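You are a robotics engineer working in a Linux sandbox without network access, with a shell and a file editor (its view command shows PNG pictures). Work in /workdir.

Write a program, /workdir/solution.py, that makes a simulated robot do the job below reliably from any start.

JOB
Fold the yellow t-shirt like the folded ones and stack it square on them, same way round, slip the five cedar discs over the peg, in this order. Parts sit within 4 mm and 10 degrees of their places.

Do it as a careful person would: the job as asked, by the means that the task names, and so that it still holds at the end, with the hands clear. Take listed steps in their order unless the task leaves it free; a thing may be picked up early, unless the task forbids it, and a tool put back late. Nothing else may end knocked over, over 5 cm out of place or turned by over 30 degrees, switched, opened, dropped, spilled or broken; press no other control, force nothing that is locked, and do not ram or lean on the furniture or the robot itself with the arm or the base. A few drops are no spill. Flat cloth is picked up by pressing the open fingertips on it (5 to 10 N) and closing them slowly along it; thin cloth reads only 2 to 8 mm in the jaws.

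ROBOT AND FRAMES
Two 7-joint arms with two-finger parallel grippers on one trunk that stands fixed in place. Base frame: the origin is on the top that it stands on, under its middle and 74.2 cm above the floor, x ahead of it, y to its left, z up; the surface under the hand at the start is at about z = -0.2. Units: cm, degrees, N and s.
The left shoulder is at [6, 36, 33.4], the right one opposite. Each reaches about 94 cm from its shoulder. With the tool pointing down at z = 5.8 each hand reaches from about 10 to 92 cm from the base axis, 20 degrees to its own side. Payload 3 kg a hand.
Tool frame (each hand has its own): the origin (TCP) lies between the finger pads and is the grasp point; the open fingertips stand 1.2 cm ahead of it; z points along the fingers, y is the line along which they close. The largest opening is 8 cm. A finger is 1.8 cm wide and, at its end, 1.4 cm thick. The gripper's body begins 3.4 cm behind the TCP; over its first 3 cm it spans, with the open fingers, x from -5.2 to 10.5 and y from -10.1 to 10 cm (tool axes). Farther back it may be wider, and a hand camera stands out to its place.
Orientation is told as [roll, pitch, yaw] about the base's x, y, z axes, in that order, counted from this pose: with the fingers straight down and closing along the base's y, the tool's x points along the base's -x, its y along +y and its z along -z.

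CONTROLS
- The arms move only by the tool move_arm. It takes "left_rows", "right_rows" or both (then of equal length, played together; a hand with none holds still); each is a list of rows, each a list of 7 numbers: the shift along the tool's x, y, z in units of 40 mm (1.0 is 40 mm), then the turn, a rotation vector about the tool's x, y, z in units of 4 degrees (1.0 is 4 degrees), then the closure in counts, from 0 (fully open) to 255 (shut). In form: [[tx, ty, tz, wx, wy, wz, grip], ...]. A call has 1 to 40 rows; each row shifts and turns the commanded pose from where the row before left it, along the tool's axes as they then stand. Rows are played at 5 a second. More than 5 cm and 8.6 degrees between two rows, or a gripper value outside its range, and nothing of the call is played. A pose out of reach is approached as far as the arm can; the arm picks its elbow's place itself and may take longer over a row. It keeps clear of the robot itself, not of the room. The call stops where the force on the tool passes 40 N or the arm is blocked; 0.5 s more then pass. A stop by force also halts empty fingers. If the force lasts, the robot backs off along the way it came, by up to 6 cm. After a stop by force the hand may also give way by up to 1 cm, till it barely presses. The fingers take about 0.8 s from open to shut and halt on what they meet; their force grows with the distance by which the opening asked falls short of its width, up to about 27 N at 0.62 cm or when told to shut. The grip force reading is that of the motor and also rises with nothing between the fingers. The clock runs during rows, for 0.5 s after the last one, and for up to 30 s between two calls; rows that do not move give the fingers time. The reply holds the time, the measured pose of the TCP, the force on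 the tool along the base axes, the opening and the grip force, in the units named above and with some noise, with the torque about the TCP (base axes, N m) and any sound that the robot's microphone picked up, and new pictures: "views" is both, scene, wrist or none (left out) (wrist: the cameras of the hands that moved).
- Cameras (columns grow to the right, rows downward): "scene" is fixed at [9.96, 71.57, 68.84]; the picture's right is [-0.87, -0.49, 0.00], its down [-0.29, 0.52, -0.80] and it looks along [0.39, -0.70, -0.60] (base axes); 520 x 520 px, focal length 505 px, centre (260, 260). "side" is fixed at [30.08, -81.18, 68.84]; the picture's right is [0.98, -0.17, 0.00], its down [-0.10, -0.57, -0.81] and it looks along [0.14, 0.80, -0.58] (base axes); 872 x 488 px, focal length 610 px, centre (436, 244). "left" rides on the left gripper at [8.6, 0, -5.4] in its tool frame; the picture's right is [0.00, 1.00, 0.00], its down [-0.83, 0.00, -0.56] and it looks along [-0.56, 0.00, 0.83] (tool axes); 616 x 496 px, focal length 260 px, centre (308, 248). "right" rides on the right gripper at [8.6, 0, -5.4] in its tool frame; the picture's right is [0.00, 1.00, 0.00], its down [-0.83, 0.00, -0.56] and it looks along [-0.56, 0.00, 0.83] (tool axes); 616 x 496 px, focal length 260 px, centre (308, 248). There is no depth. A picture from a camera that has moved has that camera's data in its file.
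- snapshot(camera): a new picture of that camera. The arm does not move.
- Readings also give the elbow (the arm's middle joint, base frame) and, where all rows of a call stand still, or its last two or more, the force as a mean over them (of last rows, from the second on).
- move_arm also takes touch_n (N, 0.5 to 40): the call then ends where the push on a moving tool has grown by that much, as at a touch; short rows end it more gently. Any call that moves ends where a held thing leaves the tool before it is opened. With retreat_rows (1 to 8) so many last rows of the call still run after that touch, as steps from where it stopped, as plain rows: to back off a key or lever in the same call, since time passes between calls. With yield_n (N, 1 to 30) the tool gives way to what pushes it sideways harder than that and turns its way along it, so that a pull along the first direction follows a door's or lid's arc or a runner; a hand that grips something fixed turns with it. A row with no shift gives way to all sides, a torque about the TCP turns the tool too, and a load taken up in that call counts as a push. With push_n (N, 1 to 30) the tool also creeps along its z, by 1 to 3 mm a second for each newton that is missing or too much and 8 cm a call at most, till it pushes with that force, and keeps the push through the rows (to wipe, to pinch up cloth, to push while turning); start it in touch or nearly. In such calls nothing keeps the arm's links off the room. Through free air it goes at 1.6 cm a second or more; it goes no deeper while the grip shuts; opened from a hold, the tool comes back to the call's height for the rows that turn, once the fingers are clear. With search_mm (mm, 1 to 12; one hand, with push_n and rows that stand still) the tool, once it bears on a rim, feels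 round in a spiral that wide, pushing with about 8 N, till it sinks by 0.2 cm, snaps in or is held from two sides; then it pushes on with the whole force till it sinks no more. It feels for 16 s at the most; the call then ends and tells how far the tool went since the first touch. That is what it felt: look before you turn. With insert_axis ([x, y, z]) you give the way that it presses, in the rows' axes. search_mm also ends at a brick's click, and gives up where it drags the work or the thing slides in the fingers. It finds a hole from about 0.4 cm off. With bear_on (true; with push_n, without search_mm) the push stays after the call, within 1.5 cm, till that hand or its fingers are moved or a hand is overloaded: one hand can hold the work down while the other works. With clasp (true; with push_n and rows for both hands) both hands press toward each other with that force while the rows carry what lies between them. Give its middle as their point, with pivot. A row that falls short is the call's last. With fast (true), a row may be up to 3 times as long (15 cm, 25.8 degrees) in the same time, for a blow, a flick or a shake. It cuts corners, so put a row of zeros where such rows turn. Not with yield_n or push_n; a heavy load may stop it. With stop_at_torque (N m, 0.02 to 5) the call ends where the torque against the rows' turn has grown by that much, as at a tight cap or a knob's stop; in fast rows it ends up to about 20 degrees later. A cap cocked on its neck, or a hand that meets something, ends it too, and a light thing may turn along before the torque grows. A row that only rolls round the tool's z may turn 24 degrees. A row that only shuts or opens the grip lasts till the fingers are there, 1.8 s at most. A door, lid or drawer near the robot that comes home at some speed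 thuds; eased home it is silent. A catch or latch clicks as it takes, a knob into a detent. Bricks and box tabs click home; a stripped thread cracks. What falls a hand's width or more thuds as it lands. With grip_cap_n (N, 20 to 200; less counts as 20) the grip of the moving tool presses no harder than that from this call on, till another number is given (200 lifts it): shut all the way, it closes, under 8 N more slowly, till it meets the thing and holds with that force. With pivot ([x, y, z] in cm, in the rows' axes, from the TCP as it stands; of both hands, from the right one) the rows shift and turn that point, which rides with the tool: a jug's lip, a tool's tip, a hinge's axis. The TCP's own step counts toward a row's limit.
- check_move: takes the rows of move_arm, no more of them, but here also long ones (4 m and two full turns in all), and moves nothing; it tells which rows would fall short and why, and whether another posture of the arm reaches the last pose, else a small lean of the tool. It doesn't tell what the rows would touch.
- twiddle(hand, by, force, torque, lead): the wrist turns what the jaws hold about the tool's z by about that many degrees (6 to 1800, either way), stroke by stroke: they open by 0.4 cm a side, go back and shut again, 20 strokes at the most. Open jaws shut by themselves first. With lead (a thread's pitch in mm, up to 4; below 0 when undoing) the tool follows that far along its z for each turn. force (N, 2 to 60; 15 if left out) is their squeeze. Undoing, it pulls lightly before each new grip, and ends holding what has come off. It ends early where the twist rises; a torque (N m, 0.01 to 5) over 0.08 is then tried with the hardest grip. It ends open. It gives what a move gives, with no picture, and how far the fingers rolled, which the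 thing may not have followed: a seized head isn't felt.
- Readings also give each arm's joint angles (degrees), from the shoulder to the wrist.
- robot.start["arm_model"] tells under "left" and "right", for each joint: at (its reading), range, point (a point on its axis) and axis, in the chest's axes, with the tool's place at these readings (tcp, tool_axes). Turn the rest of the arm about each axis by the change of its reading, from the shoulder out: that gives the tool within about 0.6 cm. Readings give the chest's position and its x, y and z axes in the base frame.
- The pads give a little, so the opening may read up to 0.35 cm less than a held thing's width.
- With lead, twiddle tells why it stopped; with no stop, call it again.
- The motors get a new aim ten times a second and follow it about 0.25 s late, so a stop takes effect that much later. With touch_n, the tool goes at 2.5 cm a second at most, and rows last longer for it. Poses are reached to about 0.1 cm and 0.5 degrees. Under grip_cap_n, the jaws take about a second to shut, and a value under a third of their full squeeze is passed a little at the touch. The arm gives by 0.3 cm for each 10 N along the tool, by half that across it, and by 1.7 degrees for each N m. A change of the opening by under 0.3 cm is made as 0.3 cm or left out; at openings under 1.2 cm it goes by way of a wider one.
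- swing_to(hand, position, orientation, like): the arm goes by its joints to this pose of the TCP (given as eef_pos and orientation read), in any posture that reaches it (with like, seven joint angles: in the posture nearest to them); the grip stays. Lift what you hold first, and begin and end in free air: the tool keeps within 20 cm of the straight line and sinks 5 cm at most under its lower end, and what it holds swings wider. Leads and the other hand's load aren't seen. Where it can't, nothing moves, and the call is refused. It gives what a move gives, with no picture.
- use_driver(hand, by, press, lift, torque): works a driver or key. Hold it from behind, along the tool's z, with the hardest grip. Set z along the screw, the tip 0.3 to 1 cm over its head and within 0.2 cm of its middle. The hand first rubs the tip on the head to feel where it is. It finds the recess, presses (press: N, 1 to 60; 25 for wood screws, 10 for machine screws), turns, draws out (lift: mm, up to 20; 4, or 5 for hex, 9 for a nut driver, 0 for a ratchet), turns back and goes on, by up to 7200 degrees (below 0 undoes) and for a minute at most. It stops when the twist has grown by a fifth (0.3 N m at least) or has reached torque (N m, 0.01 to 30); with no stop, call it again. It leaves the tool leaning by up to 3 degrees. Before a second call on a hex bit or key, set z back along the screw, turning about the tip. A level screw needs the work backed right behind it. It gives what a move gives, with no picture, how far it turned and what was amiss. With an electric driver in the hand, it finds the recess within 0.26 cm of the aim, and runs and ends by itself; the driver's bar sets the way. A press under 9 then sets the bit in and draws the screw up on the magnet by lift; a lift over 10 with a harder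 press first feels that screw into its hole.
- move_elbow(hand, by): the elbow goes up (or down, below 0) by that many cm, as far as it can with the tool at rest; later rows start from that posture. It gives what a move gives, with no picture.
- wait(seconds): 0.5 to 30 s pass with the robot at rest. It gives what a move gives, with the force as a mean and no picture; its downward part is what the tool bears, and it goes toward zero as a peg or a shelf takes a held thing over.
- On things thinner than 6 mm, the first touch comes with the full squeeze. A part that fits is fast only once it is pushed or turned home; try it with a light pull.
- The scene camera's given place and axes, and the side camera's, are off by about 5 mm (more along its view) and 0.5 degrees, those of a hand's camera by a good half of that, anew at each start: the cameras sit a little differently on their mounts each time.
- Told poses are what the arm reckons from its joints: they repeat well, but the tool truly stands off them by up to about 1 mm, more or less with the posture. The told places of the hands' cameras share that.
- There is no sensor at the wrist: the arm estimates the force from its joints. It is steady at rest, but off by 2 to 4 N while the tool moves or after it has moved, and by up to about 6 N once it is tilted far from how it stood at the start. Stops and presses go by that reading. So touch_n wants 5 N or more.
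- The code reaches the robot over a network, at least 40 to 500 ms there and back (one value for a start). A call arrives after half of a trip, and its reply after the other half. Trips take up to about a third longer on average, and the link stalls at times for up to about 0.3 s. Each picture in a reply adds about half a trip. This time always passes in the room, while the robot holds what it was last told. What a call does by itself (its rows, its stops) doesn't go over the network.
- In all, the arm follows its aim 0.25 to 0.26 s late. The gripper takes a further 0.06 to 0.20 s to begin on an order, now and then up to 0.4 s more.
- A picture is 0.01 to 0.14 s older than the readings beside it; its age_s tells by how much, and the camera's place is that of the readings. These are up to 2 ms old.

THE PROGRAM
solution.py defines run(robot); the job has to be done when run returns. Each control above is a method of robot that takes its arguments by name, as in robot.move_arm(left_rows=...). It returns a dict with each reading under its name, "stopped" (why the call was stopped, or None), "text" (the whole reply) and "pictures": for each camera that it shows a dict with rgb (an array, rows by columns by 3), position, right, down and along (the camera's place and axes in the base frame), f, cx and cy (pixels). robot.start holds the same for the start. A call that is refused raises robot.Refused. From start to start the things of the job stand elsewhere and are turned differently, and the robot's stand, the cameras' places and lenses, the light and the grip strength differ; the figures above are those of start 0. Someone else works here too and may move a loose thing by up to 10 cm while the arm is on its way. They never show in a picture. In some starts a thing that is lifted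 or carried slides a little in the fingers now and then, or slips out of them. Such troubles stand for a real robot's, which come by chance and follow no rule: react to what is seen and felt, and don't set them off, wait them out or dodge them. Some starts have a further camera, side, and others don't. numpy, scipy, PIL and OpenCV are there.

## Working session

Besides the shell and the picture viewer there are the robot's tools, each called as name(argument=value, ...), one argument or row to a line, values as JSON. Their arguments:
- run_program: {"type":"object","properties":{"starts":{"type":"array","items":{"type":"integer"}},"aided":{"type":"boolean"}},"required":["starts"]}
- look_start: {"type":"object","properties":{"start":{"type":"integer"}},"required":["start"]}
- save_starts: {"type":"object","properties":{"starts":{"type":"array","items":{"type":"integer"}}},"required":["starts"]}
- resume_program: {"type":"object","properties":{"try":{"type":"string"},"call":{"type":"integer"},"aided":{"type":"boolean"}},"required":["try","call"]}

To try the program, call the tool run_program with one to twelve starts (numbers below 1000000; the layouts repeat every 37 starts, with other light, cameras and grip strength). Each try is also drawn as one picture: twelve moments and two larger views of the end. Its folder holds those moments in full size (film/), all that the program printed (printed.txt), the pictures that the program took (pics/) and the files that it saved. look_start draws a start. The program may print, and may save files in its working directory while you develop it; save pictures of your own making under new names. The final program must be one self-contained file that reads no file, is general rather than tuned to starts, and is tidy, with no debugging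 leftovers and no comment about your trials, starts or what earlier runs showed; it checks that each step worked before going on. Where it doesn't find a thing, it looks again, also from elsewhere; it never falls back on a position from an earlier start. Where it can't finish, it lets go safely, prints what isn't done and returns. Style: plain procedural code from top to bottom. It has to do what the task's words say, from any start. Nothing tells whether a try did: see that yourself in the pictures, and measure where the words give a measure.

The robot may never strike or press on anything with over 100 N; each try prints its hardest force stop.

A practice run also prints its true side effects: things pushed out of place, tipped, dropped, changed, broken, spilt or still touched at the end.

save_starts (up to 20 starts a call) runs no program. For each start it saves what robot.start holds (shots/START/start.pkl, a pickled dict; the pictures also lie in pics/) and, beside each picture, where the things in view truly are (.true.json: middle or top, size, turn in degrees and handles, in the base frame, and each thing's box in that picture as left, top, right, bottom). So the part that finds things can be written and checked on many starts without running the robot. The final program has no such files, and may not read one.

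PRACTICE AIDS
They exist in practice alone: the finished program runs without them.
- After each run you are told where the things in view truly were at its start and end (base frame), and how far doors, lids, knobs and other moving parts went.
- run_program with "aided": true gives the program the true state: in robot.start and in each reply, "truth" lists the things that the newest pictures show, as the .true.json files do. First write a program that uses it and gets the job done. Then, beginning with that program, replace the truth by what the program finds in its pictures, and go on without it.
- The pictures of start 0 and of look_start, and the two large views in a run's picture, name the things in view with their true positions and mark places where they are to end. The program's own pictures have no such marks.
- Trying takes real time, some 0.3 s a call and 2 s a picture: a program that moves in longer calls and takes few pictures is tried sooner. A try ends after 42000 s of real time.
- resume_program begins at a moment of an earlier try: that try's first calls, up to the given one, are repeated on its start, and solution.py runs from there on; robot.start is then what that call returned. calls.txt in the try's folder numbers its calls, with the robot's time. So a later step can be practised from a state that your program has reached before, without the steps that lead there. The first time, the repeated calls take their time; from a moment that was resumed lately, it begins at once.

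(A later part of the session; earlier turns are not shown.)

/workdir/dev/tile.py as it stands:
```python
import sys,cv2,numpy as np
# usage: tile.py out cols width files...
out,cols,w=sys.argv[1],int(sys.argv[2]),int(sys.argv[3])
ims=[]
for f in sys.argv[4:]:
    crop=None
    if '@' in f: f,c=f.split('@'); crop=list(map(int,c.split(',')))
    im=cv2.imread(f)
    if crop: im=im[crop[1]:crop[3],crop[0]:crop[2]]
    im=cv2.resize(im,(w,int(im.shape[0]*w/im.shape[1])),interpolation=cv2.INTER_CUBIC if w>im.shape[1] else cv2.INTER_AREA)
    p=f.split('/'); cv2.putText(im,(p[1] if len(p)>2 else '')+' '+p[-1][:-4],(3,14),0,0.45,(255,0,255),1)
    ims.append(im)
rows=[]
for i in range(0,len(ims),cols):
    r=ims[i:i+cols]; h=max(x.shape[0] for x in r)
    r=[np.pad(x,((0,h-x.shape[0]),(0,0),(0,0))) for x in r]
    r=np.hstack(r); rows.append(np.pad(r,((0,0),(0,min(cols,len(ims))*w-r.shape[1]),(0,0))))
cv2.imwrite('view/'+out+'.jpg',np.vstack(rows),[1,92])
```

run_program(
  starts=[480,481,482,483,484,485,486,487,488,489,490,491],
)

```text
start 480: the program ran to its end; ended at 757 s after 336 calls; force stops 0; side effects: none; picture: runs/050_start480/film.png
truly, at the start (base frame, cm): yellow t-shirt middle [56.4, -41.8, 2.8], its own corners (two of the hem, then the upper outer ends) [[53.1, -42.3, 0.6], [55.5, -43.5, -0.1], [60.4, -51.4, -0.2], [55.8, -31.5, -0.1]], the middle of its top edge [61.1, -41.0, -0.1], 21% lying open; cedar disc middle [28.5, -8.1, 1.1], turned -16.0 degrees; cedar disc middle [25.1, -1.5, 1.3], turned 89.0 degrees; cedar disc middle [25.3, 5.1, 1.3], turned 89.0 degrees; cedar disc middle [25.4, 11.7, 1.3], turned 89.0 degrees; cedar disc middle [27.0, 21.8, 1.1], turned 38.0 degrees; folded green t-shirt middle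 [52.9, 9.6, 3.6], turned 90.0 degrees; folded blue t-shirt middle [53.0, 10.5, 1.5], turned 88.0 degrees; washing board middle [48.9, 10.2, 4.5], turned 89.0 degrees; orange towel middle [60.3, 36.8, 2.2], its own corners [[60.8, 44.9, 0.2], [50.4, 35.2, 1.2], [69.2, 31.6, 0.0], [57.0, 42.9, 5.1]], 24% lying open; cedar board middle [25.3, 5.1, 0.1], turned 89.0 degrees
truly, at the end (base frame, cm): yellow t-shirt middle [55.0, 9.5, 6.2], its own corners (two of the hem, then the upper outer ends) [[45.5, 7.0, 5.5], [45.9, 11.1, 5.8], [49.0, 5.8, 5.9], [51.7, 13.3, 6.1]], the middle of its top edge [44.7, 8.9, 5.0], 25% lying open; cedar disc middle [34.4, 10.7, 1.3], turned 58.0 degrees; cedar disc middle [34.3, 10.6, 2.9], turned 162.0 degrees; cedar disc middle [34.4, 10.7, 4.5], turned 162.0 degrees; cedar disc middle [34.4, 10.7, 6.1], turned 159.0 degrees; cedar disc middle [34.4, 10.7, 7.7], turned 119.0 degrees; folded green t-shirt middle [53.0, 9.7, 3.6], turned 90.0 degrees; washing board middle [48.9, 10.3, 4.5], turned 89.0 degrees; folded blue t-shirt middle [53.1, 10.6, 1.5], turned 87.0 degrees; cedar board middle [25.3, 5.2, 0.1], turned 89.0 degrees; orange towel middle [60.3, 36.8, 2.2], its own corners [[60.8, 44.9, 0.2], [50.4, 35.2, 1.2], [69.2, 31.6, 0.0], [57.0, 42.9, 5.1]], 24% lying open

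start 481: the program ran to its end; ended at 1003 s after 430 calls; force stops 0; side effects: none; picture: runs/050_start481/film.png
truly, at the start (base frame, cm): yellow t-shirt middle [60.0, -36.0, 2.5], its own corners (two of the hem, then the upper outer ends) [[56.8, -37.1, 0.2], [59.3, -37.8, -0.5], [65.7, -44.7, -0.5], [57.5, -26.0, -0.4]], the middle of its top edge [64.4, -34.4, -0.4], 21% lying open; cedar disc middle [30.3, -2.8, 0.8], turned 84.0 degrees; cedar disc middle [28.7, 7.2, 1.0], turned 96.0 degrees; cedar disc middle [28.0, 13.8, 1.0], turned 96.0 degrees; cedar disc middle [27.4, 20.4, 1.0], turned 96.0 degrees; cedar disc middle [22.7, 29.6, 0.7], turned 67.0 degrees; folded green t-shirt middle [55.0, 21.5, 3.3], turned 97.0 degrees; folded blue t-shirt middle [55.0, 22.4, 1.2], turned 94.0 degrees; orange towel middle [59.0, 49.4, 1.9], its own corners [[58.5, 57.5, -0.1], [49.4, 46.6, 0.9], [68.5, 45.3, -0.3], [55.1, 55.1, 4.8]], 24% lying open; washing board middle [50.8, 21.6, 4.2], turned 96.0 degrees
truly, at the end (base frame, cm): yellow t-shirt middle [55.8, 22.5, 6.1], its own corners (two of the hem, then the upper outer ends) [[48.5, 20.0, 5.5], [47.3, 21.6, 4.8], [52.6, 18.4, 5.2], [51.4, 22.7, 6.8]], the middle of its top edge [44.2, 22.8, 4.5], 25% lying open; cedar disc middle [36.5, 20.3, 1.0], turned 151.0 degrees; cedar disc middle [36.4, 20.2, 2.6], turned 162.0 degrees; cedar disc middle [36.6, 20.2, 4.2], turned 162.0 degrees; cedar disc middle [36.5, 20.2, 5.8], turned 164.0 degrees; cedar disc middle [36.4, 20.3, 7.4], turned 133.0 degrees; folded green t-shirt middle [55.0, 21.6, 3.3], turned 97.0 degrees; washing board middle [50.9, 21.7, 4.2], turned 96.0 degrees; folded blue t-shirt middle [55.0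, 22.4, 1.2], turned 94.0 degrees; cedar board middle [28.0, 13.8, -0.2], turned 96.0 degrees; orange towel middle [59.0, 49.4, 1.9], its own corners [[58.5, 57.5, -0.1], [49.4, 46.6, 0.9], [68.5, 45.3, -0.3], [55.1, 55.1, 4.8]], 24% lying open

start 482: the program ran to its end; ended at 1308 s after 492 calls; force stops 1, the hardest at 40 N; side effects: none; picture: runs/050_start482/film.png
truly, at the start (base frame, cm): yellow t-shirt middle [38.8, -49.5, 2.9], its own corners (two of the hem, then the upper outer ends) [[35.6, -50.6, 0.7], [38.2, -51.3, 0.0], [44.6, -58.1, -0.1], [36.1, -39.5, 0.0]], the middle of its top edge [43.2, -47.8, 0.0], 22% lying open; cedar disc middle [15.9, -8.3, 1.2], turned 80.0 degrees; cedar disc middle [19.2, -1.5, 1.4], turned 13.0 degrees; cedar disc middle [22.1, 6.8, 1.4], turned 79.0 degrees; cedar disc middle [23.4, 13.2, 1.4], turned 79.0 degrees; cedar disc middle [24.6, 19.7, 1.4], turned 79.0 degrees; folded green t-shirt middle [50.1, 6.4, 3.7], turned 80.0 degrees; folded blue t-shirt middle [50.4, 7.2, 1.6], turned 78.0 degrees; washing board middle [46.2, 7.7, 4.6], turned 79.0 degrees; orange towel middle [62.1, 31.9, 2.3], its own corners [[63.9, 39.8, 0.3], [52.1, 32.0, 1.3], [70.0, 25.3, 0.1], [59.9, 38.5, 5.2]], 24% lying open; cedar board middle [22.1, 6.8, 0.2], turned 79.0 degrees
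truly, at the end (base frame, cm): yellow t-shirt middle [50.1, 5.4, 6.4], its own corners (two of the hem, then the upper outer ends) [[40.3, 5.8, 5.4], [43.9, 9.4, 6.6], [45.5, 6.7, 5.0], [45.5, 5.3, 6.1]], the middle of its top edge [39.9, 6.0, 5.4], 25% lying open; cedar disc middle [31.9, 10.5, 1.4], turned 115.0 degrees; cedar disc middle [31.8, 10.5, 3.0], turned 84.0 degrees; cedar disc middle [31.9, 10.4, 4.6], turned 152.0 degrees; cedar disc middle [31.8, 10.5, 6.2], turned 149.0 degrees; cedar disc middle [31.9, 10.5, 7.8], turned 152.0 degrees; folded green t-shirt middle [50.0, 6.4, 3.7], turned 80.0 degrees; washing board middle [46.1, 7.7, 4.6], turned 79.0 degrees; folded blue t-shirt middle [50.3, 7.2, 1.6], turned 78.0 degrees; cedar board middle [22.1, 6.7, 0.2], turned 79.0 degrees; orange towel middle [62.1, 31.9, 2.3], its own corners [[63.9, 39.8, 0.3], [52.1, 32.0, 1.3], [70.0, 25.3, 0.1], [59.9, 38.5, 5.2]], 24% lying open

start 483: the program ran to its end; ended at 808 s after 335 calls; force stops 0; side effects: none; picture: runs/050_start483/film.png
truly, at the start (base frame, cm): yellow t-shirt middle [53.7, -46.2, 3.1], its own corners (two of the hem, then the upper outer ends) [[50.6, -47.4, 0.8], [53.2, -48.0, 0.1], [59.8, -54.6, 0.1], [50.6, -36.3, 0.2]], the middle of its top edge [58.0, -44.3, 0.2], 21% lying open; cedar disc middle [14.8, -10.4, 1.6], turned -159.0 degrees; cedar disc middle [16.1, -2.0, 1.6], turned 99.0 degrees; cedar disc middle [11.4, 4.9, 1.4], turned -139.0 degrees; cedar disc middle [14.0, 11.0, 1.6], turned 99.0 degrees; cedar disc middle [13.7, 20.1, 1.6], turned -64.0 degrees; folded green t-shirt middle [41.5, 13.7, 3.9], turned 100.0 degrees; folded blue t-shirt middle [41.5, 14.6, 1.8],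 turned 98.0 degrees; washing board middle [37.4, 13.6, 4.8], turned 99.0 degrees
truly, at the end (base frame, cm): yellow t-shirt middle [41.8, 13.2, 6.6], its own corners (two of the hem, then the upper outer ends) [[37.4, 9.1, 5.8], [32.4, 14.6, 5.5], [39.4, 9.8, 6.7], [35.2, 16.6, 7.0]], the middle of its top edge [30.2, 11.0, 5.0], 26% lying open; cedar disc middle [23.2, 11.2, 1.6], turned -84.0 degrees; cedar disc middle [23.1, 11.1, 3.2], turned 177.0 degrees; cedar disc middle [23.3, 11.1, 4.8], turned -64.0 degrees; cedar disc middle [23.3, 11.1, 6.4], turned 173.0 degrees; cedar disc middle [23.3, 11.2, 8.0], turned 24.0 degrees; folded green t-shirt middle [41.6, 13.7, 3.9], turned 101.0 degrees; washing board middle [37.5, 13.5, 4.8], turned 99.0 degrees; folded blue t-shirt middle [41.6, 14.5, 1.8], turned 98.0 degrees; cedar board middle [15.1, 4.5, 0.4], turned 99.0 degrees; orange towel middle [44.0, 41.8, 2.5], its own corners [[43.1, 49.8, 0.5], [34.6, 38.4, 1.5], [53.7, 38.3, 0.3], [39.7, 47.3, 5.4]], 24% lying open

start 484: the program ran to its end; ended at 849 s after 352 calls; force stops 1, the hardest at 40 N; side effects: none; picture: runs/050_start484/film.png
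truly, at the start (base frame, cm): yellow t-shirt middle [43.2, -49.9, 2.4], its own corners (two of the hem, then the upper outer ends) [[40.1, -51.1, 0.2], [42.6, -51.8, -0.5], [49.2, -58.5, -0.5], [40.4, -40.0, -0.4]], the middle of its top edge [47.6, -48.2, -0.4], 21% lying open; cedar disc middle [18.9, -11.6, 0.8], turned 131.0 degrees; cedar disc middle [15.9, -3.0, 1.0], turned 120.0 degrees; cedar disc middle [16.1, 5.0, 1.0], turned -147.0 degrees; cedar disc middle [19.2, 11.7, 1.0], turned 85.0 degrees; cedar disc middle [18.9, 21.9, 0.8], turned -111.0 degrees; folded green t-shirt middle [46.5, 7.6, 3.3], turned 86.0 degrees; folded blue t-shirt middle [46.7, 8.5, 1.2], turned 83.0 degrees; washing board middle [42.5, 8.5, 4.2], turned 85.0 degrees
truly, at the end (base frame, cm): yellow t-shirt middle [47.4, 8.0, 5.8], its own corners (two of the hem, then the upper outer ends) [[37.7, 6.1, 4.6], [39.0, 11.8, 5.0], [42.8, 10.1, 6.0], [43.3, 7.4, 6.9]], the middle of its top edge [36.6, 9.4, 4.5], 25% lying open; cedar disc middle [28.1, 9.8, 1.0], turned -162.0 degrees; cedar disc middle [28.1, 9.7, 2.6], turned -167.0 degrees; cedar disc middle [28.1, 9.8, 4.2], turned -74.0 degrees; cedar disc middle [28.1, 9.8, 5.8], turned 161.0 degrees; cedar disc middle [28.1, 9.8, 7.4], turned -4.0 degrees; folded green t-shirt middle [46.6, 7.6, 3.3], turned 86.0 degrees; washing board middle [42.6, 8.5, 4.2], turned 85.0 degrees; folded blue t-shirt middle [46.7, 8.4, 1.2], turned 84.0 degrees; cedar board middle [18.6, 5.1, -0.2], turned 85.0 degrees; orange towel middle [55.8, 34.3, 1.9], its own corners [[56.8, 42.3, -0.1], [45.8, 33.3, 0.9], [64.3, 28.4, -0.3], [52.9, 40.6, 4.7]], 24% lying open

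start 485: the program ran to its end; ended at 814 s after 347 calls; force stops 0; side effects: none; picture: runs/050_start485/film.png
truly, at the start (base frame, cm): yellow t-shirt middle [45.3, -58.6, 2.1], its own corners (two of the hem, then the upper outer ends) [[42.0, -58.2, -0.1], [44.0, -59.9, -0.8], [46.6, -68.9, -0.8], [47.5, -48.5, -0.8]], the middle of its top edge [50.0, -59.1, -0.8], 21% lying open; cedar disc middle [21.3, -8.9, 0.7], turned -54.0 degrees; cedar disc middle [25.1, -3.0, 0.7], turned 77.0 degrees; cedar disc middle [23.4, 3.6, 0.6], turned -89.0 degrees; cedar disc middle [28.0, 9.9, 0.7], turned 77.0 degrees; cedar disc middle [31.0, 19.8, 0.4], turned -89.0 degrees; folded green t-shirt middle [54.6, 2.1, 3.0], turned 78.0 degrees; folded blue t-shirt middle [54.8, 2.9, 0.9], turned 76.0 degrees; orange towel middle [67.3, 27.3, 1.6], its own corners [[69.4, 35.1, -0.4], [57.3, 27.7, 0.5], [75.0, 20.4, -0.6], [65.4, 33.9, 4.4]], 24% lying open; washing board middle [50.7, 3.5, 3.9], turned 77.0 degrees
truly, at the end (base frame, cm): yellow t-shirt middle [55.2, 2.5, 5.6], its own corners (two of the hem, then the upper outer ends) [[48.6, 4.0, 4.2], [46.5, 8.0, 4.4], [51.6, 1.8, 6.0], [51.5, 6.9, 5.8]], the middle of its top edge [45.4, 6.0, 4.2], 25% lying open; cedar disc middle [36.6, 6.7, 0.7], turned 17.0 degrees; cedar disc middle [36.5, 6.8, 2.3], turned 146.0 degrees; cedar disc middle [36.5, 6.7, 3.9], turned -9.0 degrees; cedar disc middle [36.6, 6.8, 5.5], turned 147.0 degrees; cedar disc middle [36.6, 6.7, 7.1], turned -18.0 degrees; folded green t-shirt middle [54.6, 2.1, 3.0], turned 78.0 degrees; washing board middle [50.7, 3.5, 3.9], turned 77.0 degrees; folded blue t-shirt middle [54.8, 2.9, 0.9], turned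 76.0 degrees; cedar board middle [26.6, 3.4, -0.5], turned 77.0 degrees; orange towel middle [67.3, 27.3, 1.6], its own corners [[69.4, 35.1, -0.4], [57.3, 27.7, 0.5], [75.0, 20.4, -0.6], [65.4, 33.9, 4.4]], 24% lying open

start 486: the program ran to its end; ended at 2297 s after 789 calls; force stops 0; side effects: none; picture: runs/050_start486/film.png
truly, at the start (base frame, cm): yellow t-shirt middle [37.0, -42.6, 2.5], its own corners (two of the hem, then the upper outer ends) [[33.6, -41.9, 0.2], [35.5, -43.8, -0.5], [37.6, -52.9, -0.5], [39.7, -32.6, -0.4]], the middle of its top edge [41.6, -43.3, -0.4], 21% lying open; cedar disc middle [18.0, 2.5, 0.7], turned 89.0 degrees; cedar disc middle [19.4, 12.7, 1.0], turned 76.0 degrees; cedar disc middle [21.0, 19.1, 1.0], turned 76.0 degrees; cedar disc middle [22.7, 25.5, 1.0], turned 76.0 degrees; cedar disc middle [24.3, 31.9, 1.0], turned 76.0 degrees; folded green t-shirt middle [49.0, 17.1, 3.3], turned 77.0 degrees; folded blue t-shirt middle [49.3, 17.9, 1.2], turned 74.0 degrees; washing board middle [45.1, 18.6, 4.2], turned 76.0 degrees; orange towel middle [62.4, 41.9, 1.9], its own corners [[64.7, 49.6, -0.1], [52.4, 42.5, 0.9], [69.9, 34.8, -0.3], [60.6, 48.6, 4.8]], 24% lying open; cedar board middle [21.0, 19.1, -0.2], turned 76.0 degrees
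truly, at the end (base frame, cm): yellow t-shirt middle [49.6, 17.3, 6.0], its own corners (two of the hem, then the upper outer ends) [[41.2, 18.1, 4.5], [43.5, 20.8, 6.0], [43.9, 15.6, 6.1], [48.2, 20.7, 5.7]], the middle of its top edge [39.3, 20.7, 4.8], 26% lying open; cedar disc middle [31.3, 22.1, 1.0], turned 153.0 degrees; cedar disc middle [31.1, 22.1, 2.6], turned 130.0 degrees; cedar disc middle [31.1, 22.2, 4.2], turned 124.0 degrees; cedar disc middle [31.1, 22.2, 5.8], turned 127.0 degrees; cedar disc middle [31.2, 22.2, 7.4], turned 135.0 degrees; folded green t-shirt middle [49.1, 17.1, 3.3], turned 77.0 degrees; washing board middle [45.2, 18.6, 4.2], turned 76.0 degrees; folded blue t-shirt middle [49.3, 17.8, 1.2], turned 74.0 degrees; cedar board middle [21.0, 19.2, -0.2], turned 76.0 degrees; orange towel middle [62.4, 41.9, 1.9], its own corners [[64.7, 49.6, -0.1], [52.4, 42.5, 0.9], [69.9, 34.8, -0.3], [60.6, 48.6, 4.8]], 24% lying open

start 487: the program ran to its end; ended at 745 s after 319 calls; force stops 1, the hardest at 40 N; side effects: none; picture: runs/050_start487/film.png
truly, at the start (base frame, cm): yellow t-shirt middle [35.0, -57.4, 2.7], its own corners (two of the hem, then the upper outer ends) [[31.6, -57.5, 0.4], [33.9, -58.9, -0.3], [37.9, -67.4, -0.3], [35.6, -47.1, -0.2]], the middle of its top edge [39.7, -57.1, -0.2], 22% lying open; cedar disc middle [11.7, -15.9, 1.2], turned 86.0 degrees; cedar disc middle [12.2, -9.3, 1.2], turned 86.0 degrees; cedar disc middle [12.7, -2.7, 1.2], turned 86.0 degrees; cedar disc middle [13.2, 3.9, 1.2], turned 86.0 degrees; cedar disc middle [13.6, 10.5, 1.2], turned 86.0 degrees; folded green t-shirt middle [40.7, 0.0, 3.5], turned 87.0 degrees; folded blue t-shirt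 middle [40.9, 0.8, 1.4], turned 85.0 degrees; washing board middle [36.7, 0.8, 4.4], turned 86.0 degrees; orange towel middle [49.5, 26.8, 2.1], its own corners [[50.4, 34.8, 0.1], [39.6, 25.6, 1.1], [58.1, 21.2, -0.1], [46.5, 33.1, 5.0]], 24% lying open
truly, at the end (base frame, cm): yellow t-shirt middle [42.3, -0.2, 6.0], its own corners (two of the hem, then the upper outer ends) [[34.0, -1.0, 5.6], [33.9, 4.1, 5.2], [36.8, -2.6, 7.4], [36.2, 2.3, 5.4]], the middle of its top edge [31.8, 0.4, 4.7], 26% lying open; cedar disc middle [22.5, 2.0, 7.6], turned -172.0 degrees; cedar disc middle [22.4, 1.9, 1.2], turned 160.0 degrees; cedar disc middle [22.4, 1.9, 4.4], turned -175.0 degrees; cedar disc middle [22.4, 2.0, 2.8], turned 162.0 degrees; cedar disc middle [22.4, 1.9, 6.0], turned 177.0 degrees; folded green t-shirt middle [40.9, 0.1, 3.5], turned 87.0 degrees; washing board middle [36.8, 0.8, 4.4], turned 86.0 degrees; folded blue t-shirt middle [41.0, 0.9, 1.4], turned 84.0 degrees; cedar board middle [12.7, -2.7, 0.0], turned 86.0 degrees; orange towel middle [49.5, 26.8, 2.1], its own corners [[50.4, 34.8, 0.1], [39.6, 25.6, 1.1], [58.1, 21.2, -0.1], [46.5, 33.1, 5.0]], 24% lying open

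start 488: the program ran to its end; ended at 1663 s after 671 calls; force stops 0; side effects: none; picture: runs/050_start488/film.png
truly, at the start (base frame, cm): yellow t-shirt middle [51.5, -28.5, 2.1], its own corners (two of the hem, then the upper outer ends) [[48.6, -30.3, -0.1], [51.2, -30.4, -0.8], [58.9, -35.8, -0.9], [46.8, -19.3, -0.8]], the middle of its top edge [55.4, -26.0, -0.8], 22% lying open; cedar disc middle [24.1, 9.0, 0.6], turned -98.0 degrees; cedar disc middle [24.1, 14.4, 0.6], turned 87.0 degrees; cedar disc middle [24.9, 19.6, 0.6], turned -101.0 degrees; cedar disc middle [24.9, 27.6, 0.6], turned 87.0 degrees; cedar disc middle [26.9, 33.3, 0.6], turned 163.0 degrees; folded green t-shirt middle [52.3, 24.5, 2.9], turned 88.0 degrees; orange towel middle [60.6, 51.5, 1.5], its own corners [[61.4, 59.5, -0.5], [50.7, 50.1, 0.5], [69.3, 46.0, -0.7], [57.6, 57.7, 4.4]], 24% lying open; folded blue t-shirt middle [52.4, 25.4, 0.8], turned 86.0 degrees; washing board middle [48.3, 25.2, 3.8], turned 87.0 degrees
truly, at the end (base frame, cm): yellow t-shirt middle [54.2, 24.0, 5.6], its own corners (two of the hem, then the upper outer ends) [[45.3, 21.1, 4.2], [48.2, 29.0, 4.6], [51.0, 22.9, 5.9], [51.8, 27.8, 5.2]], the middle of its top edge [42.9, 25.9, 4.2], 24% lying open; cedar disc middle [33.8, 26.0, 0.6], turned -34.0 degrees; cedar disc middle [33.9, 26.0, 2.2], turned 146.0 degrees; cedar disc middle [33.9, 26.1, 3.8], turned -38.0 degrees; cedar disc middle [33.8, 26.1, 5.4], turned 152.0 degrees; cedar disc middle [33.9, 26.1, 7.0], turned -129.0 degrees; folded green t-shirt middle [52.3, 24.5, 2.9], turned 88.0 degrees; washing board middle [48.3, 25.3, 3.8], turned 87.0 degrees; folded blue t-shirt middle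 [52.5, 25.4, 0.8], turned 85.0 degrees; cedar board middle [24.5, 21.0, -0.6], turned 87.0 degrees; orange towel middle [60.6, 51.5, 1.5], its own corners [[61.4, 59.5, -0.5], [50.7, 50.1, 0.5], [69.3, 46.0, -0.7], [57.6, 57.7, 4.4]], 24% lying open

start 489: the program ran to its end; ended at 711 s after 327 calls; force stops 0; side effects: none; picture: runs/050_start489/film.png
truly, at the start (base frame, cm): yellow t-shirt middle [48.5, -39.3, 3.0], its own corners (two of the hem, then the upper outer ends) [[46.1, -41.6, 0.8], [48.7, -41.2, 0.1], [57.4, -44.7, 0.1], [42.0, -31.3, 0.1]], the middle of its top edge [51.8, -35.9, 0.1], 22% lying open; cedar disc middle [21.9, -2.9, 1.6], turned -27.0 degrees; cedar disc middle [23.1, 5.2, 1.6], turned 92.0 degrees; cedar disc middle [22.9, 11.8, 1.6], turned 92.0 degrees; cedar disc middle [22.7, 18.4, 1.6], turned 92.0 degrees; cedar disc middle [22.4, 25.0, 1.6], turned 92.0 degrees; folded green t-shirt middle [50.3, 17.7, 3.9], turned 93.0 degrees; folded blue t-shirt middle [50.3, 18.6, 1.8], turned 91.0 degrees; orange towel middle [56.1, 45.3, 2.5], its own corners [[56.2, 53.4, 0.5], [46.4, 43.1, 1.4], [65.3, 40.6, 0.3], [52.5, 51.2, 5.3]], 24% lying open; washing board middle [46.2, 18.1, 4.8], turned 92.0 degrees
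truly, at the end (base frame, cm): yellow t-shirt middle [53.4, 18.2, 6.3], its own corners (two of the hem, then the upper outer ends) [[43.6, 15.7, 5.5], [44.0, 21.4, 5.4], [49.9, 16.1, 6.3], [49.3, 22.1, 5.9]], the middle of its top edge [42.3, 17.9, 5.1], 25% lying open; cedar disc middle [31.8, 17.5, 1.6], turned 39.0 degrees; cedar disc middle [31.8, 17.5, 3.2], turned 161.0 degrees; cedar disc middle [31.9, 17.5, 4.8], turned 117.0 degrees; cedar disc middle [31.8, 17.5, 6.4], turned 159.0 degrees; cedar disc middle [31.8, 17.6, 8.0], turned 160.0 degrees; folded green t-shirt middle [50.4, 17.7, 3.9], turned 93.0 degrees; washing board middle [46.2, 18.1, 4.8], turned 92.0 degrees; folded blue t-shirt middle [50.4, 18.6, 1.8], turned 91.0 degrees; cedar board middle [22.9, 11.7, 0.4], turned 92.0 degrees; orange towel middle [56.1, 45.3, 2.5], its own corners [[56.2, 53.4, 0.5], [46.4, 43.1, 1.4], [65.3, 40.6, 0.3], [52.5, 51.2, 5.3]], 24% lying open

start 490: the program ran to its end; ended at 818 s after 365 calls; force stops 0; side effects: none; picture: runs/050_start490/film.png
truly, at the start (base frame, cm): yellow t-shirt middle [54.6, -35.1, 2.2], its own corners (two of the hem, then the upper outer ends) [[51.4, -35.9, 0.0], [53.8, -36.9, -0.7], [59.6, -44.3, -0.8], [53.0, -24.9, -0.7]], the middle of its top edge [59.2, -33.9, -0.7], 21% lying open; cedar disc middle [24.7, 12.8, 0.5], turned 154.0 degrees; cedar disc middle [29.9, 19.2, 0.7], turned 40.0 degrees; cedar disc middle [29.4, 25.5, 0.7], turned 85.0 degrees; cedar disc middle [31.7, 12.5, 0.5], turned 76.0 degrees; cedar disc middle [27.2, 40.5, 0.5], turned 129.0 degrees; folded green t-shirt middle [56.9, 25.8, 3.0], turned 85.0 degrees; folded blue t-shirt middle [57.1, 26.6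, 0.9], turned 83.0 degrees; washing board middle [52.9, 26.7, 3.9], turned 84.0 degrees; orange towel middle [66.5, 52.3, 1.6], its own corners [[67.6, 60.3, -0.4], [56.5, 51.4, 0.6], [74.9, 46.4, -0.6], [63.7, 58.7, 4.5]], 24% lying open; cedar board middle [29.4, 25.5, -0.5], turned 85.0 degrees
truly, at the end (base frame, cm): yellow t-shirt middle [58.0, 25.4, 5.8], its own corners (two of the hem, then the upper outer ends) [[51.0, 23.2, 5.4], [51.6, 29.4, 5.6], [54.1, 24.2, 6.6], [56.1, 26.6, 5.8]], the middle of its top edge [46.8, 27.1, 4.2], 25% lying open; cedar disc middle [38.5, 28.2, 2.3], turned -121.0 degrees; cedar disc middle [38.5, 28.1, 3.9], turned 104.0 degrees; cedar disc middle [38.5, 28.1, 5.5], turned 146.0 degrees; cedar disc middle [38.6, 28.1, 0.7], turned 139.0 degrees; cedar disc middle [38.6, 28.2, 7.1], turned -169.0 degrees; folded green t-shirt middle [57.0, 25.8, 3.0], turned 86.0 degrees; washing board middle [53.0, 26.7, 3.9], turned 84.0 degrees; cedar board middle [29.4, 25.5, -0.5], turned 85.0 degrees; folded blue t-shirt middle [57.1, 26.6, 0.9], turned 83.0 degrees; orange towel middle [66.5, 52.3, 1.6], its own corners [[67.6, 60.3, -0.4], [56.5, 51.4, 0.6], [74.9, 46.4, -0.6], [63.7, 58.7, 4.5]], 24% lying open

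start 491: the program ran to its end; ended at 783 s after 324 calls; force stops 0; side effects: none; picture: runs/050_start491/film.png
truly, at the start (base frame, cm): yellow t-shirt middle [52.3, -56.4, 2.9], its own corners (two of the hem, then the upper outer ends) [[49.2, -57.8, 0.7], [51.8, -58.3, 0.0], [58.6, -64.7, 0.0], [49.0, -46.6, 0.0]], the middle of its top edge [56.6, -54.5, 0.0], 22% lying open; cedar disc middle [21.9, -15.3, 1.1], turned 99.0 degrees; cedar disc middle [24.0, -9.1, 1.5], turned 136.0 degrees; cedar disc middle [21.7, 1.6, 1.2], turned -51.0 degrees; cedar disc middle [27.5, 8.5, 1.5], turned 101.0 degrees; cedar disc middle [27.4, 18.4, 1.2], turned 64.0 degrees; folded green t-shirt middle [53.0, 5.2, 3.8], turned 88.0 degrees; folded blue t-shirt middle [53.1, 6.0, 1.7], turned 85.0 degrees; washing board middle [48.9, 5.9, 4.7], turned 87.0 degrees; orange towel middle [61.4, 32.1, 2.4], its own corners [[62.2, 40.1, 0.4], [51.5, 30.8, 1.3], [70.1, 26.5, 0.2], [58.3, 38.3, 5.2]], 24% lying open
truly, at the end (base frame, cm): yellow t-shirt middle [53.3, 5.0, 6.3], its own corners (two of the hem, then the upper outer ends) [[45.5, 1.7, 5.6], [40.9, 7.7, 4.9], [50.2, 3.8, 7.3], [49.3, 9.2, 6.3]], the middle of its top edge [43.5, 6.2, 6.0], 25% lying open; cedar disc middle [34.5, 6.6, 4.7], turned 171.0 degrees; cedar disc middle [34.6, 6.7, 1.5], turned -152.0 degrees; cedar disc middle [34.5, 6.6, 3.1], turned 25.0 degrees; cedar disc middle [34.5, 6.6, 6.3], turned 176.0 degrees; cedar disc middle [34.5, 6.7, 7.9], turned 136.0 degrees; folded green t-shirt middle [53.0, 5.1, 3.8], turned 88.0 degrees; washing board middle [49.0, 5.9, 4.7], turned 87.0 degrees; folded blue t-shirt middle [53.1, 6.0, 1.7], turned 85.0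 degrees; cedar board middle [25.2, 1.8, 0.3], turned 87.0 degrees; orange towel middle [61.4, 32.1, 2.4], its own corners [[62.2, 40.1, 0.4], [51.5, 30.8, 1.3], [70.1, 26.5, 0.2], [58.3, 38.3, 5.2]], 24% lying open
```

```bash
cd /workdir && for d in runs/050_start*; do echo "$(basename $d) moves $(grep -c MOVE $d/log.txt) searches $(grep -c 'went since' $d/log.txt) $(grep 'FINAL fault' $d/log.txt | sed -E 's/.*FINAL fault (.*) fill.*/\1 |/' | tr '\n' ' ') $(cat $d/printed.txt 2>/dev/null| tail -2)"; grep -i -h -E "thud|sound" $d/log.txt | cut -c1-140; done; python3 dev/tile.py f50 6 300 $(for f in runs/050_start*/final*.png; do echo $f@0,0,300,340; done)
```

```text
050_start480 moves 6 searches 1 1.4 at [1.2, -0.1] -2.0 size [22.5, 18.8] |  
050_start481 moves 10 searches 0 2.0 at [-0.2, 0.7] -3.0 size [23.2, 17.1] |  
050_start482 moves 16 searches 0 2.0 at [-0.6, -0.9] 2.0 size [22.7, 19.1] |  
050_start483 moves 6 searches 0 2.0 at [-1.1, -0.4] 0.0 size [23.5, 18.8] |  
050_start484 moves 6 searches 0 1.6 at [-0.1, 0.5] 2.0 size [22.9, 18.3] |  
050_start485 moves 8 searches 0 2.0 at [-0.5, 0.2] -4.0 size [22.0, 18.5] |  
050_start486 moves 34 searches 0 1.6 at [-0.5, 0.2] -1.0 size [22.6, 17.7] |  
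050_start487 moves 5 searches 1 1.7 at [0.7, 0.0] 1.0 size [22.7, 19.3] |  
050_start488 moves 24 searches 0 2.9 at [-0.4, 0.3] -3.5 size [23.7, 19.9] | 2.1 at [0.6, -0.2] -2.5 size [22.8, 17.0] |  
050_start489 moves 6 searches 0 1.8 at [1.8, 0.5] 0.5 size [22.7, 18.4] |  
050_start490 moves 8 searches 0 1.4 at [-0.2, -0.2] -2.5 size [22.8, 18.3] |  
050_start491 moves 6 searches 0 1.5 at [-0.9, 0.3] 4.5 size [22.3, 18.9] |  
```

View /workdir/view/f50.jpg

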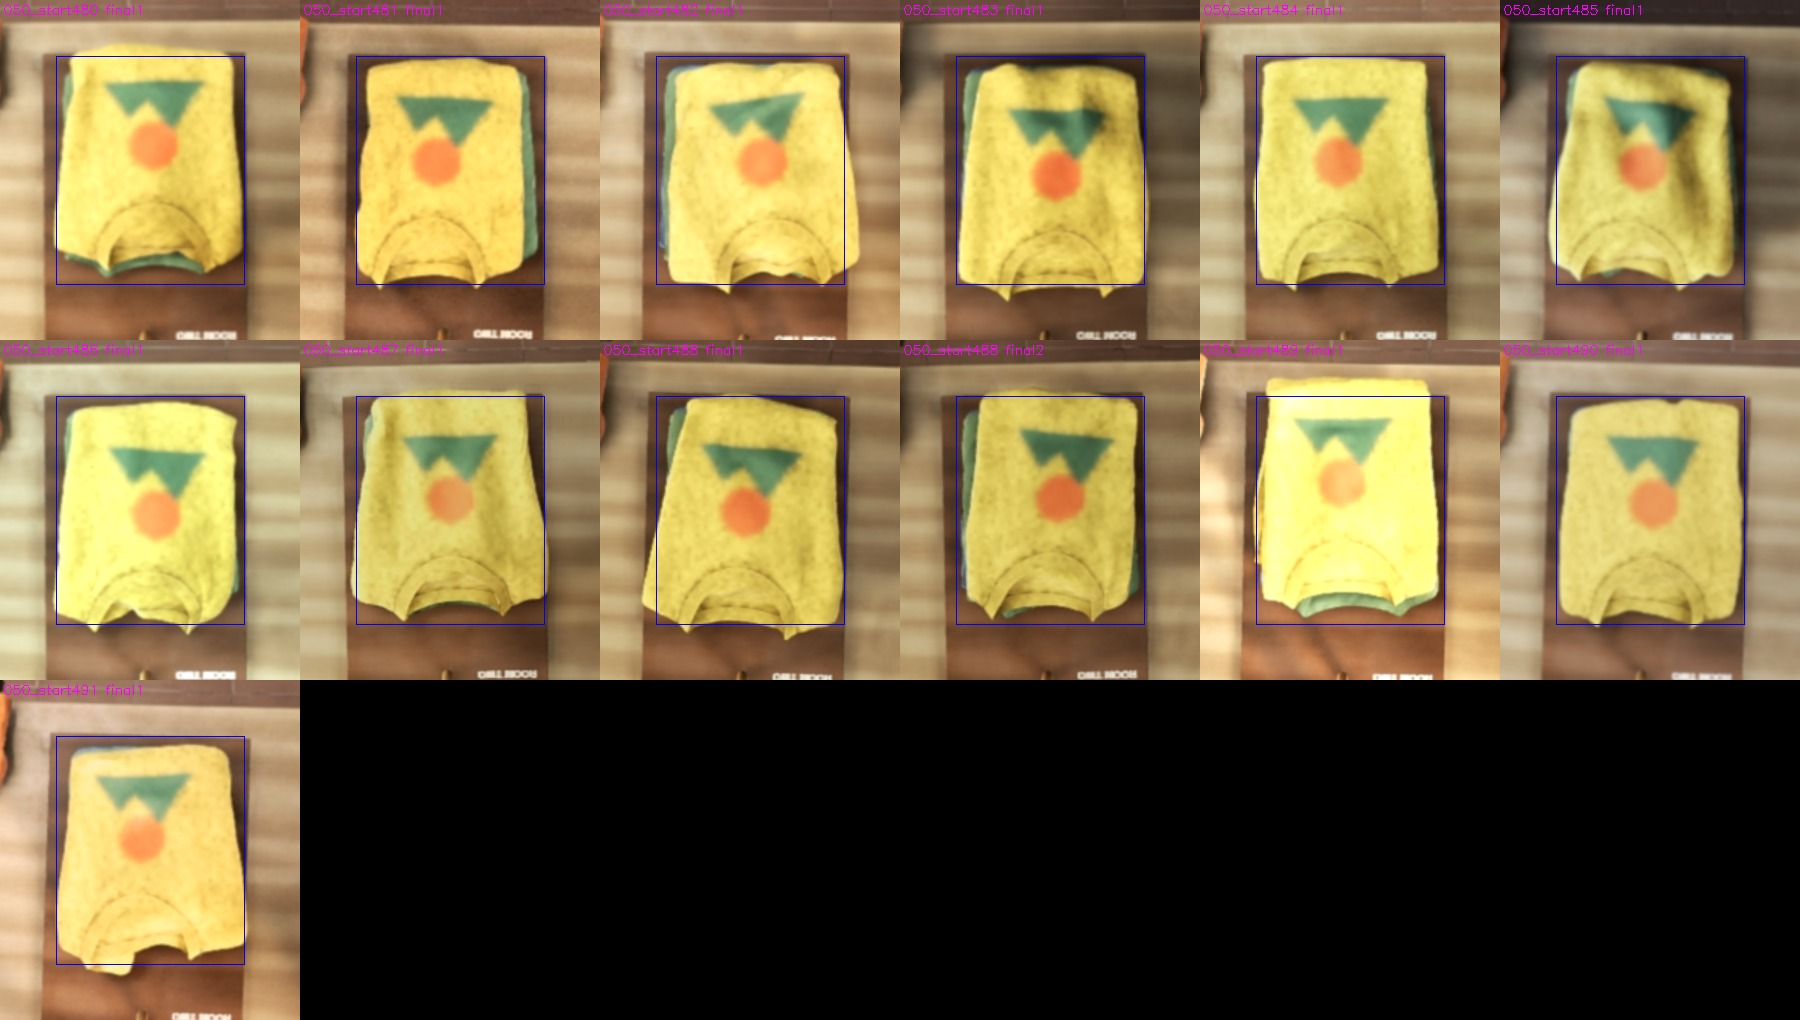

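```bash
cd /workdir && cat /tmp/t25.py; cat /tmp/t9.py
```

```text
exec(open('/tmp/t9.py').read().split("if __name__")[0])
src=open('/workdir/src/5_shirt.py').read(); i=src.index('def fault_on_pile'); exec(src[i:src.index('def persisting')].replace('return max(abs(edges)','return (abs(edges)'))
for d in sorted(glob.glob('runs/%s_start*'%sys.argv[1])):
    world.update(pickle.load(open(d+'/world.pkl','rb'))); txt=open(d+'/log.txt').read()
    for n in re.findall(r'look o(\d+)[^\n]*\n[^\n]*FINAL widths',txt):
        pic,t=pickle.load(open(d+'/o%s.pkl'%n,'rb')); over_pile=lambda:pic
        print(d[7:].replace('_start',':'),n,' '.join('%.1f'%v for v in np.atleast_1d(fault_on_pile())),end=' | ')
import sys,re,glob,pickle,os,json,numpy as np
from PIL import Image
exec(''.join(open(f).read() for f in sorted(glob.glob('/workdir/src/*.py'))))
def load(f):
    j=json.load(open(f[:-4]+'.json')); j['rgb']=np.array(Image.open(f).convert('RGB')); return j
if __name__=='__main__':
    print(sorted(glob.glob('runs/041_start442/pics/*'))[:6]); print(open(sorted(glob.glob('runs/041_start442/pics/*right.json'))[3]).read())
```

```bash
cd /workdir && python3 dev/lg.py 050 486 | cut -c1-230 | head -70
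```

```text
== 486 
o03 e1.38/0 sleeves+1L c3 (120>130) r-33 {l:the other arm} 
o04 e0.44/0 edge-1L c3 (138>121) r-41 
o05 e0.70/1 crease-1R c68 (153>86) r33 Lpole1.0@2 arms0.5@2 Rtip0.9@14 
o06 fold_second_side None 
o07 e0.35/1 edge+1R c32 (72>126) r-37 Rbent0.5@2 
o08 e0.54/0 sleeves+1L c4 (105>141) r-33 {l:the other arm} REF {l:the other arm} 
o09 e0.58/-1 diagonal+1R c1 (159>100) r-32 
o10 e0.86/0 sleeves+1L c3 (142>132) r-33 
o11 e0.31/1 edge-1R c27 (178>89) r33 Rtip0.9@14 {stopped in row 4 (left hand): the arm was blocked } MISS[(l,3.25,9.6),(r,3.31,9.7)] 
o12 e0.30/1 edge-1R c25 (178>90) r34 Rtip0.9@14 {stopped in row 4 (left hand): the arm was blocked } MISS[(l,3.25,10.6),(r,3.25,10.5)] 
o13 e0.30/1 sleeves+1L c3 (104>141) r-33 {l:the other arm} 
o14 e0.24/0 diagonal-1R c7 (108>102) r-32 Ltip0.9@14 
o15 e0.27/1 diagonal-1R c15 (102>76) r30 Rbent1.1@2 Rtip1.3@14 
o16 e0.28/-1 edge-1L c8 (201>107) r-41 {r:joint 4 at its end (1 } {r:joint 4, 7 at its end } {l:the other arm} 
o17 e0.45/1 crease+1L c36 (110>99) r33 Rtip0.9@14 
o18 CUT 
o19 fold c1 (99>99) r-14 
o20 STRIP True [17.1, 43.9] widths [16.8, 16.7, 16.4, 16.1, 16.3] dot [1.0, 10.2] fold c12 (9>76) r20 Rbent0.7@2 {l:the other arm} {stopped in row 1 (left hand): the arm was blocked } MISS[(l,7.0,6.0),(r,7.0,6.0)] stack_on_pile No
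o21 CUT 
o22 STRIP True [17.2, 44.0] widths [16.9, 16.6, 16.3, 16.1, 16.4] dot [0.9, 10.2] fold c11 (9>77) r20 Rbent0.8@2 arms1.3@4 {l:the other arm} MISS[(l,7.0,6.7),(r,7.0,6.8)] stack_on_pile None 
o23 CUT 
o24 STRIP True [17.2, 44.1] widths [16.9, 16.7, 16.3, 16.1, 16.4] dot [0.9, 10.2] fold c12 (9>76) r20 Rbent0.7@2 {stopped in row 7 (left hand): the arm was blocked } {the left forearm leant on something, up to 13 N'] } {the right 
o25 CUT 
o26 e0.84/0 sleeves+1L c7 (81>87) r29 
o27 e0.36/1 edge+1R c29 (248>115) r-42 Rreach1.3@12 arms1.1@5 
o28 e1.17/0 sleeves+1L c10 (99>136) r-33 Rbent0.9@2 
o29 e0.53/1 diagonal-1R c10 (154>104) r-33 Ltip0.9@14 
o30 e1.45/0 sleeves+1L c14 (104>90) r27 Rbent0.8@2 
o31 e1.29/-1 sleeves+1L c3 (89>131) r-33 
o32 e1.23/0 
o33 e1.25/1 sleeves+1L c4 (124>140) r-33 
o34 e0.23/1 edge-1R c27 (187>135) r33 REF {l:the other arm} 
o35 e1.03/0 sleeves+1L c3 (128>140) r-33 
o36 e0.29/0 sleeves-1R c3 (115>131) r-33 {l:the other arm} {stopped in row 1 (left hand): the arm was blocked } 
o37 e1.01/0 
o38 e1.01/-1 sleeves+1L c7 (110>89) r27 
o39 e0.31/1 diagonal+1R c2 (87>104) r-32 
o40 e0.24/1 edge+1R c9 (142>132) r-38 
o41 e0.19/1 crease-1R c36 (131>79) r33 Ltip0.9@14 Rtip0.9@14 
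o42 fold c1 (79>79) r-14 
o43 STRIP True [17.1, 43.2] widths [16.6, 16.9, 16.6, 16.7, 16.0] dot [-1.4, 10.8] fold c17 (169>75) r20 arms0.4@4 REF 
o44 FINAL fault 1.6 at [-0.5, 0.2] -1.0 size [22.6, 17.7] fill 0.90 None None REF
```

```bash
cd /workdir && awk '/look o11/,/look o13/' runs/050_start486/log.txt | cut -c1-330; awk '/look o24/,/look o25/' runs/050_start486/log.txt | cut -c1-360;  awk '/look o36/,/look o37/' runs/050_start486/log.txt | cut -c1-330; echo; grep -c -E "blocked|leant" runs/0{41,42,45,46,50}_start*/log.txt | grep -v ":0"
```

```text
[490.8 2162] look o11 area 871 whole None
[490.8 2162]    fit 0.31 face 1
[490.8 2170]  MOVE edge-1R cost 27 (178>89) run 33 Rtip0.9@14 [10, 20, 11, 15, -4, 0, -84, -2, 13, 16, 23, 16, 6, 0, 24, 14]
[510.5 2183]    remark: ["stopped in row 4 (left hand): the arm was blocked (arm near the robot's body)"] [3.25, 3.31] [[80, 24, 3, 137, -12, 0, 9], [10, 9, 13, 148, -2, 40, -177]]
[510.5 2183]    GO FAILED {'left': ([10.4, -20.0, 4.2, -85.7, -1.5, 19.9], [10.3, -20.0, 9.1, -85.8, -1.1, 20.0], 0.7, [9.0, 15.9, 59.0]), 'right': ([41.2, -21.0, 4.2, 202.2, 15.1, 6.2], [41.2, -21.0, 9.1, 202.1, 15.6, 6.1], 5.9, [18.3, -32.1, 63.4])}
[510.5 2183]    pinch False [('left', 3.25, 0.1, 9.6, 2.2), ('right', 3.31, 0.1, 9.7, -0.6)]
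[512.9 2185]    give_up_hold None
[523.6 2193] look o12 area 871 whole None
[523.6 2193]    fit 0.30 face 1
[523.6 2201]  MOVE edge-1R cost 25 (178>90) run 34 Rtip0.9@14 [5, 20, 11, 15, -3, 0, -85, -6, 13, 16, 23, 15, 7, 0, 23, 12]
[535.8 2212]    swung r [8, 0, -8, 0, -1, 0, 1]  
[543.3 2214]    remark: ["stopped in row 4 (left hand): the arm was blocked (arm near the robot's body)"] [3.25, 3.25] [[79, 22, 5, 136, -13, 2, 9], [16, 7, 6, 148, -1, 41, -178]]
[543.3 2214]    GO FAILED {'left': ([10.0, -20.0, 4.2, -86.8, -1.1, 19.6], [10.0, -20.1, 10.1, -86.7, -0.9, 19.2], 0.6, [9.2, 16.6, 59.5]), 'right': ([41.2, -21.0, 4.2, 201.3, 15.0, 5.9], [41.2, -21.0, 10.0, 201.2, 15.4, 6.1], 6.1, [17.4, -31.7, 63.7])}
[543.3 2214]    pinch False [('left', 3.25, 0.1, 10.6, 1.8), ('right', 3.25, 0.1, 10.5, 0.1)]
[545.7 2216]    give_up_hold None
[556.4 2224] look o13 area 871 whole None
[929.6 3305] look o24 area 706 whole None
[929.6 3305]    STRIP True [17.2, 44.1] widths [16.9, 16.7, 16.3, 16.1, 16.4] dot [0.9, 10.2]
[929.6 3306]  MOVE fold cost 12 (9>76) run 20 Rbent0.7@2 [9, 20, 13, 14, 0, 0, 1, -2, -23, -7, 16, 14, 1, 0, -2, -1]
[943.5 3320]    remark: ['stopped in row 7 (left hand): the arm was blocked (arm near the other arm)'] [7.0, 7.0] []
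[948.6 3364]    remark: ['the left forearm leant on something, up to 13 N'] [0.29, 0.63] []
[948.6 3364]    closed [0.29, 0.63]
[958.3 3441]    remark: ['the right wrist leant on something, up to 20 N'] [6.99, 6.91] []
[959.4 3450]    remark: ['the right wrist leant on something, up to 25 N', 'stopped in row 1 (left hand): the arm was blocked (arm near the other arm)'] [7.89, 7.92] [[18, 97, 84, 56, -72, 83, -99], [37, 16, -14, 160, 27, 12, -14]]
[959.4 3450]    GO FAILED {'left': ([47.7, -25.0, 4.2, -170.4, 19.7, 3.3], [47.2, -25.0, 2.1, -170.4, 19.8, 3.5], 1.6, [33.3, 18.7, 28.6]), 'right': ([37.6, -26.7, 4.2, 9.6, 7.1, 1.2], [37.5, -26.9, 2.2, 9.9, 7.0, 1.3], 5.3, [20.4, -27.7, 61.5])}
[959.4 3450]    pinch False [('left', 7.89, 0.1, 2.6, 1.0), ('right', 7.92, 0.0, 2.8, -0.3)]
[960.9 3460]    remark: ['the left forearm leant on something, up to 4 N'] [3.99, 4.02] []
[961.8 3468]    remark: ['stopped in row 1 (left hand): the arm was blocked (forearm on the other arm)'] [3.99, 4.02] [[18, 97, 83, 56, -72, 83, -99], [37, 16, -14, 160, 27, 12, -14]]
[961.8 3468]    GO FAILED {'left': ([49.5, -24.6, 8.6, -170.3, 19.9, 3.4], [47.2, -25.0, 2.0, -170.4, 19.9, 3.5], 1.0, [33.3, 18.7, 28.6]), 'right': ([38.4, -26.7, 9.2, 9.9, 7.1, 1.4], [37.5, -26.8, 2.2, 9.9, 7.0, 1.3], 5.2, [20.4, -27.7, 61.5])}
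[961.8 3468]    give_up_hold None
[961.8 3468]    stack_on_pile None
[973.4 3482] look o25 area 684 CUT None
[1538.4 5388] look o36 area 817 whole None
[1538.4 5389]    fit 0.29 face 0
[1538.4 5390]  MOVE sleeves-1R cost 3 (115>131) run -33  [-5, 15, 14, 1, 0, 0, -35, -19, 17, 15, 15, 16, -1, -1, 9, -4]
[1538.4 5395]    swung r [12, 0, -12, 0, 1, 0, -1]  
[1556.2 5439]    closed [0.32, 0.4]
[1556.2 5439]    pinch True [('left', 0.32, 36.9, 1.5, 8.1), ('right', 0.4, 35.2, 1.7, 6.7)]
[1562.2 5492]    stretched to 37.4 of 51.5 [[2.1, -2.6, 1.6], [-1.0, 3.1, -0.4]]
[1564.8 5518]    remark: ['left hand short: row 9 (row 9: the arm would meet the other arm; short by 0.8 cm and 1.0 degrees)'] [0.32, 0.38] [[71, 24, 9, 127, -26, 37, -2], [-26, 7, 10, 157, 40, 29, -190]]
[1565.9 5530]    remark: ['left hand short: row 1 (row 1: the arm would meet the other arm; short by 9.5 cm and 3.0 degrees)'] [0.32, 0.39] [[71, 24, 9, 127, -26, 37, -2], [-38, 16, 13, 158, 47, 23, -209]]
[1565.9 5530]    GO FAILED {'left': ([10.9, -20.4, 2.2, -103.0, -12.3, -10.1], [16.7, -15.3, 7.6, -103.0, -10.4, -7.3], -2.9, [11.5, 16.2, 58.8]), 'right': ([35.1, -48.1, 2.2, 136.9, -0.3, -22.0], [35.1, -48.0, 2.2, 137.3, -0.2, -22.1], 5.9, [19.9, -44.7, 61.7])}
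[1569.4 5561]    remark: ['left hand short: row 1 (row 1: the arm would meet the other arm; short by 1.3 cm and 0.0 degrees)'] [4.0, 3.99] [[71, 22, 10, 127, -24, 40, -3], [-38, 8, 10, 159, 40, 29, -203]]
[1570.3 5563]    remark: ['left hand short: row 1 (row 1: the arm would meet the other arm; short by 4.4 cm and 0.0 degrees)'] [4.0, 3.99] [[71, 21, 10, 127, -24, 40, -3], [-39, 2, 8, 160, 34, 35, -200]]
[1570.3 5563]    GO FAILED {'left': ([15.4, -16.2, 14.4, -103.1, -10.3, -7.3], [16.2, -15.6, 10.1, -103.1, -10.5, -7.5], 0.1, [10.9, 17.5, 59.8]), 'right': ([35.1, -50.6, 8.7, 137.3, -0.3, -22.1], [35.1, -50.6, 8.7, 137.4, -0.3, -22.0], 5.7, [13.8, -40.9, 64.7])}
[1570.3 5563]    give_up_hold None
[1572.2 5564]    remark: ['stopped in row 1 (left hand): the arm was blocked (arm near the other arm)'] [4.0, 3.99] [[108, 23, -26, 128, -1, 37, -19], [-39, 2, 8, 160, 34, 35, -200]]
[1572.2 5564]    GO FAILED {'right': ([35.1, -50.6, 16.4, 137.4, -0.3, -22.0], [35.1, -50.6, 8.7, 137.3, -0.3, -22.1], 5.8, [13.8, -40.9, 64.7]), 'left': ([16.2, -15.6, 16.4, -103.1, -10.5, -7.5], [16.2, -15.6, 10.1, -103.2, -10.3, -7.5], 0.8, [3.5, 16.5, 59.5])}
[1584.3 5576] look o37 area 834 whole None

runs/041_start24/log.txt:2
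runs/041_start431/log.txt:1
runs/042_start453/log.txt:2
runs/042_start456/log.txt:1
runs/045_start463/log.txt:1
runs/045_start465/log.txt:1
runs/045_start467/log.txt:2
runs/046_start471/log.txt:2
runs/050_start481/log.txt:1
runs/050_start485/log.txt:4
runs/050_start486/log.txt:14
```

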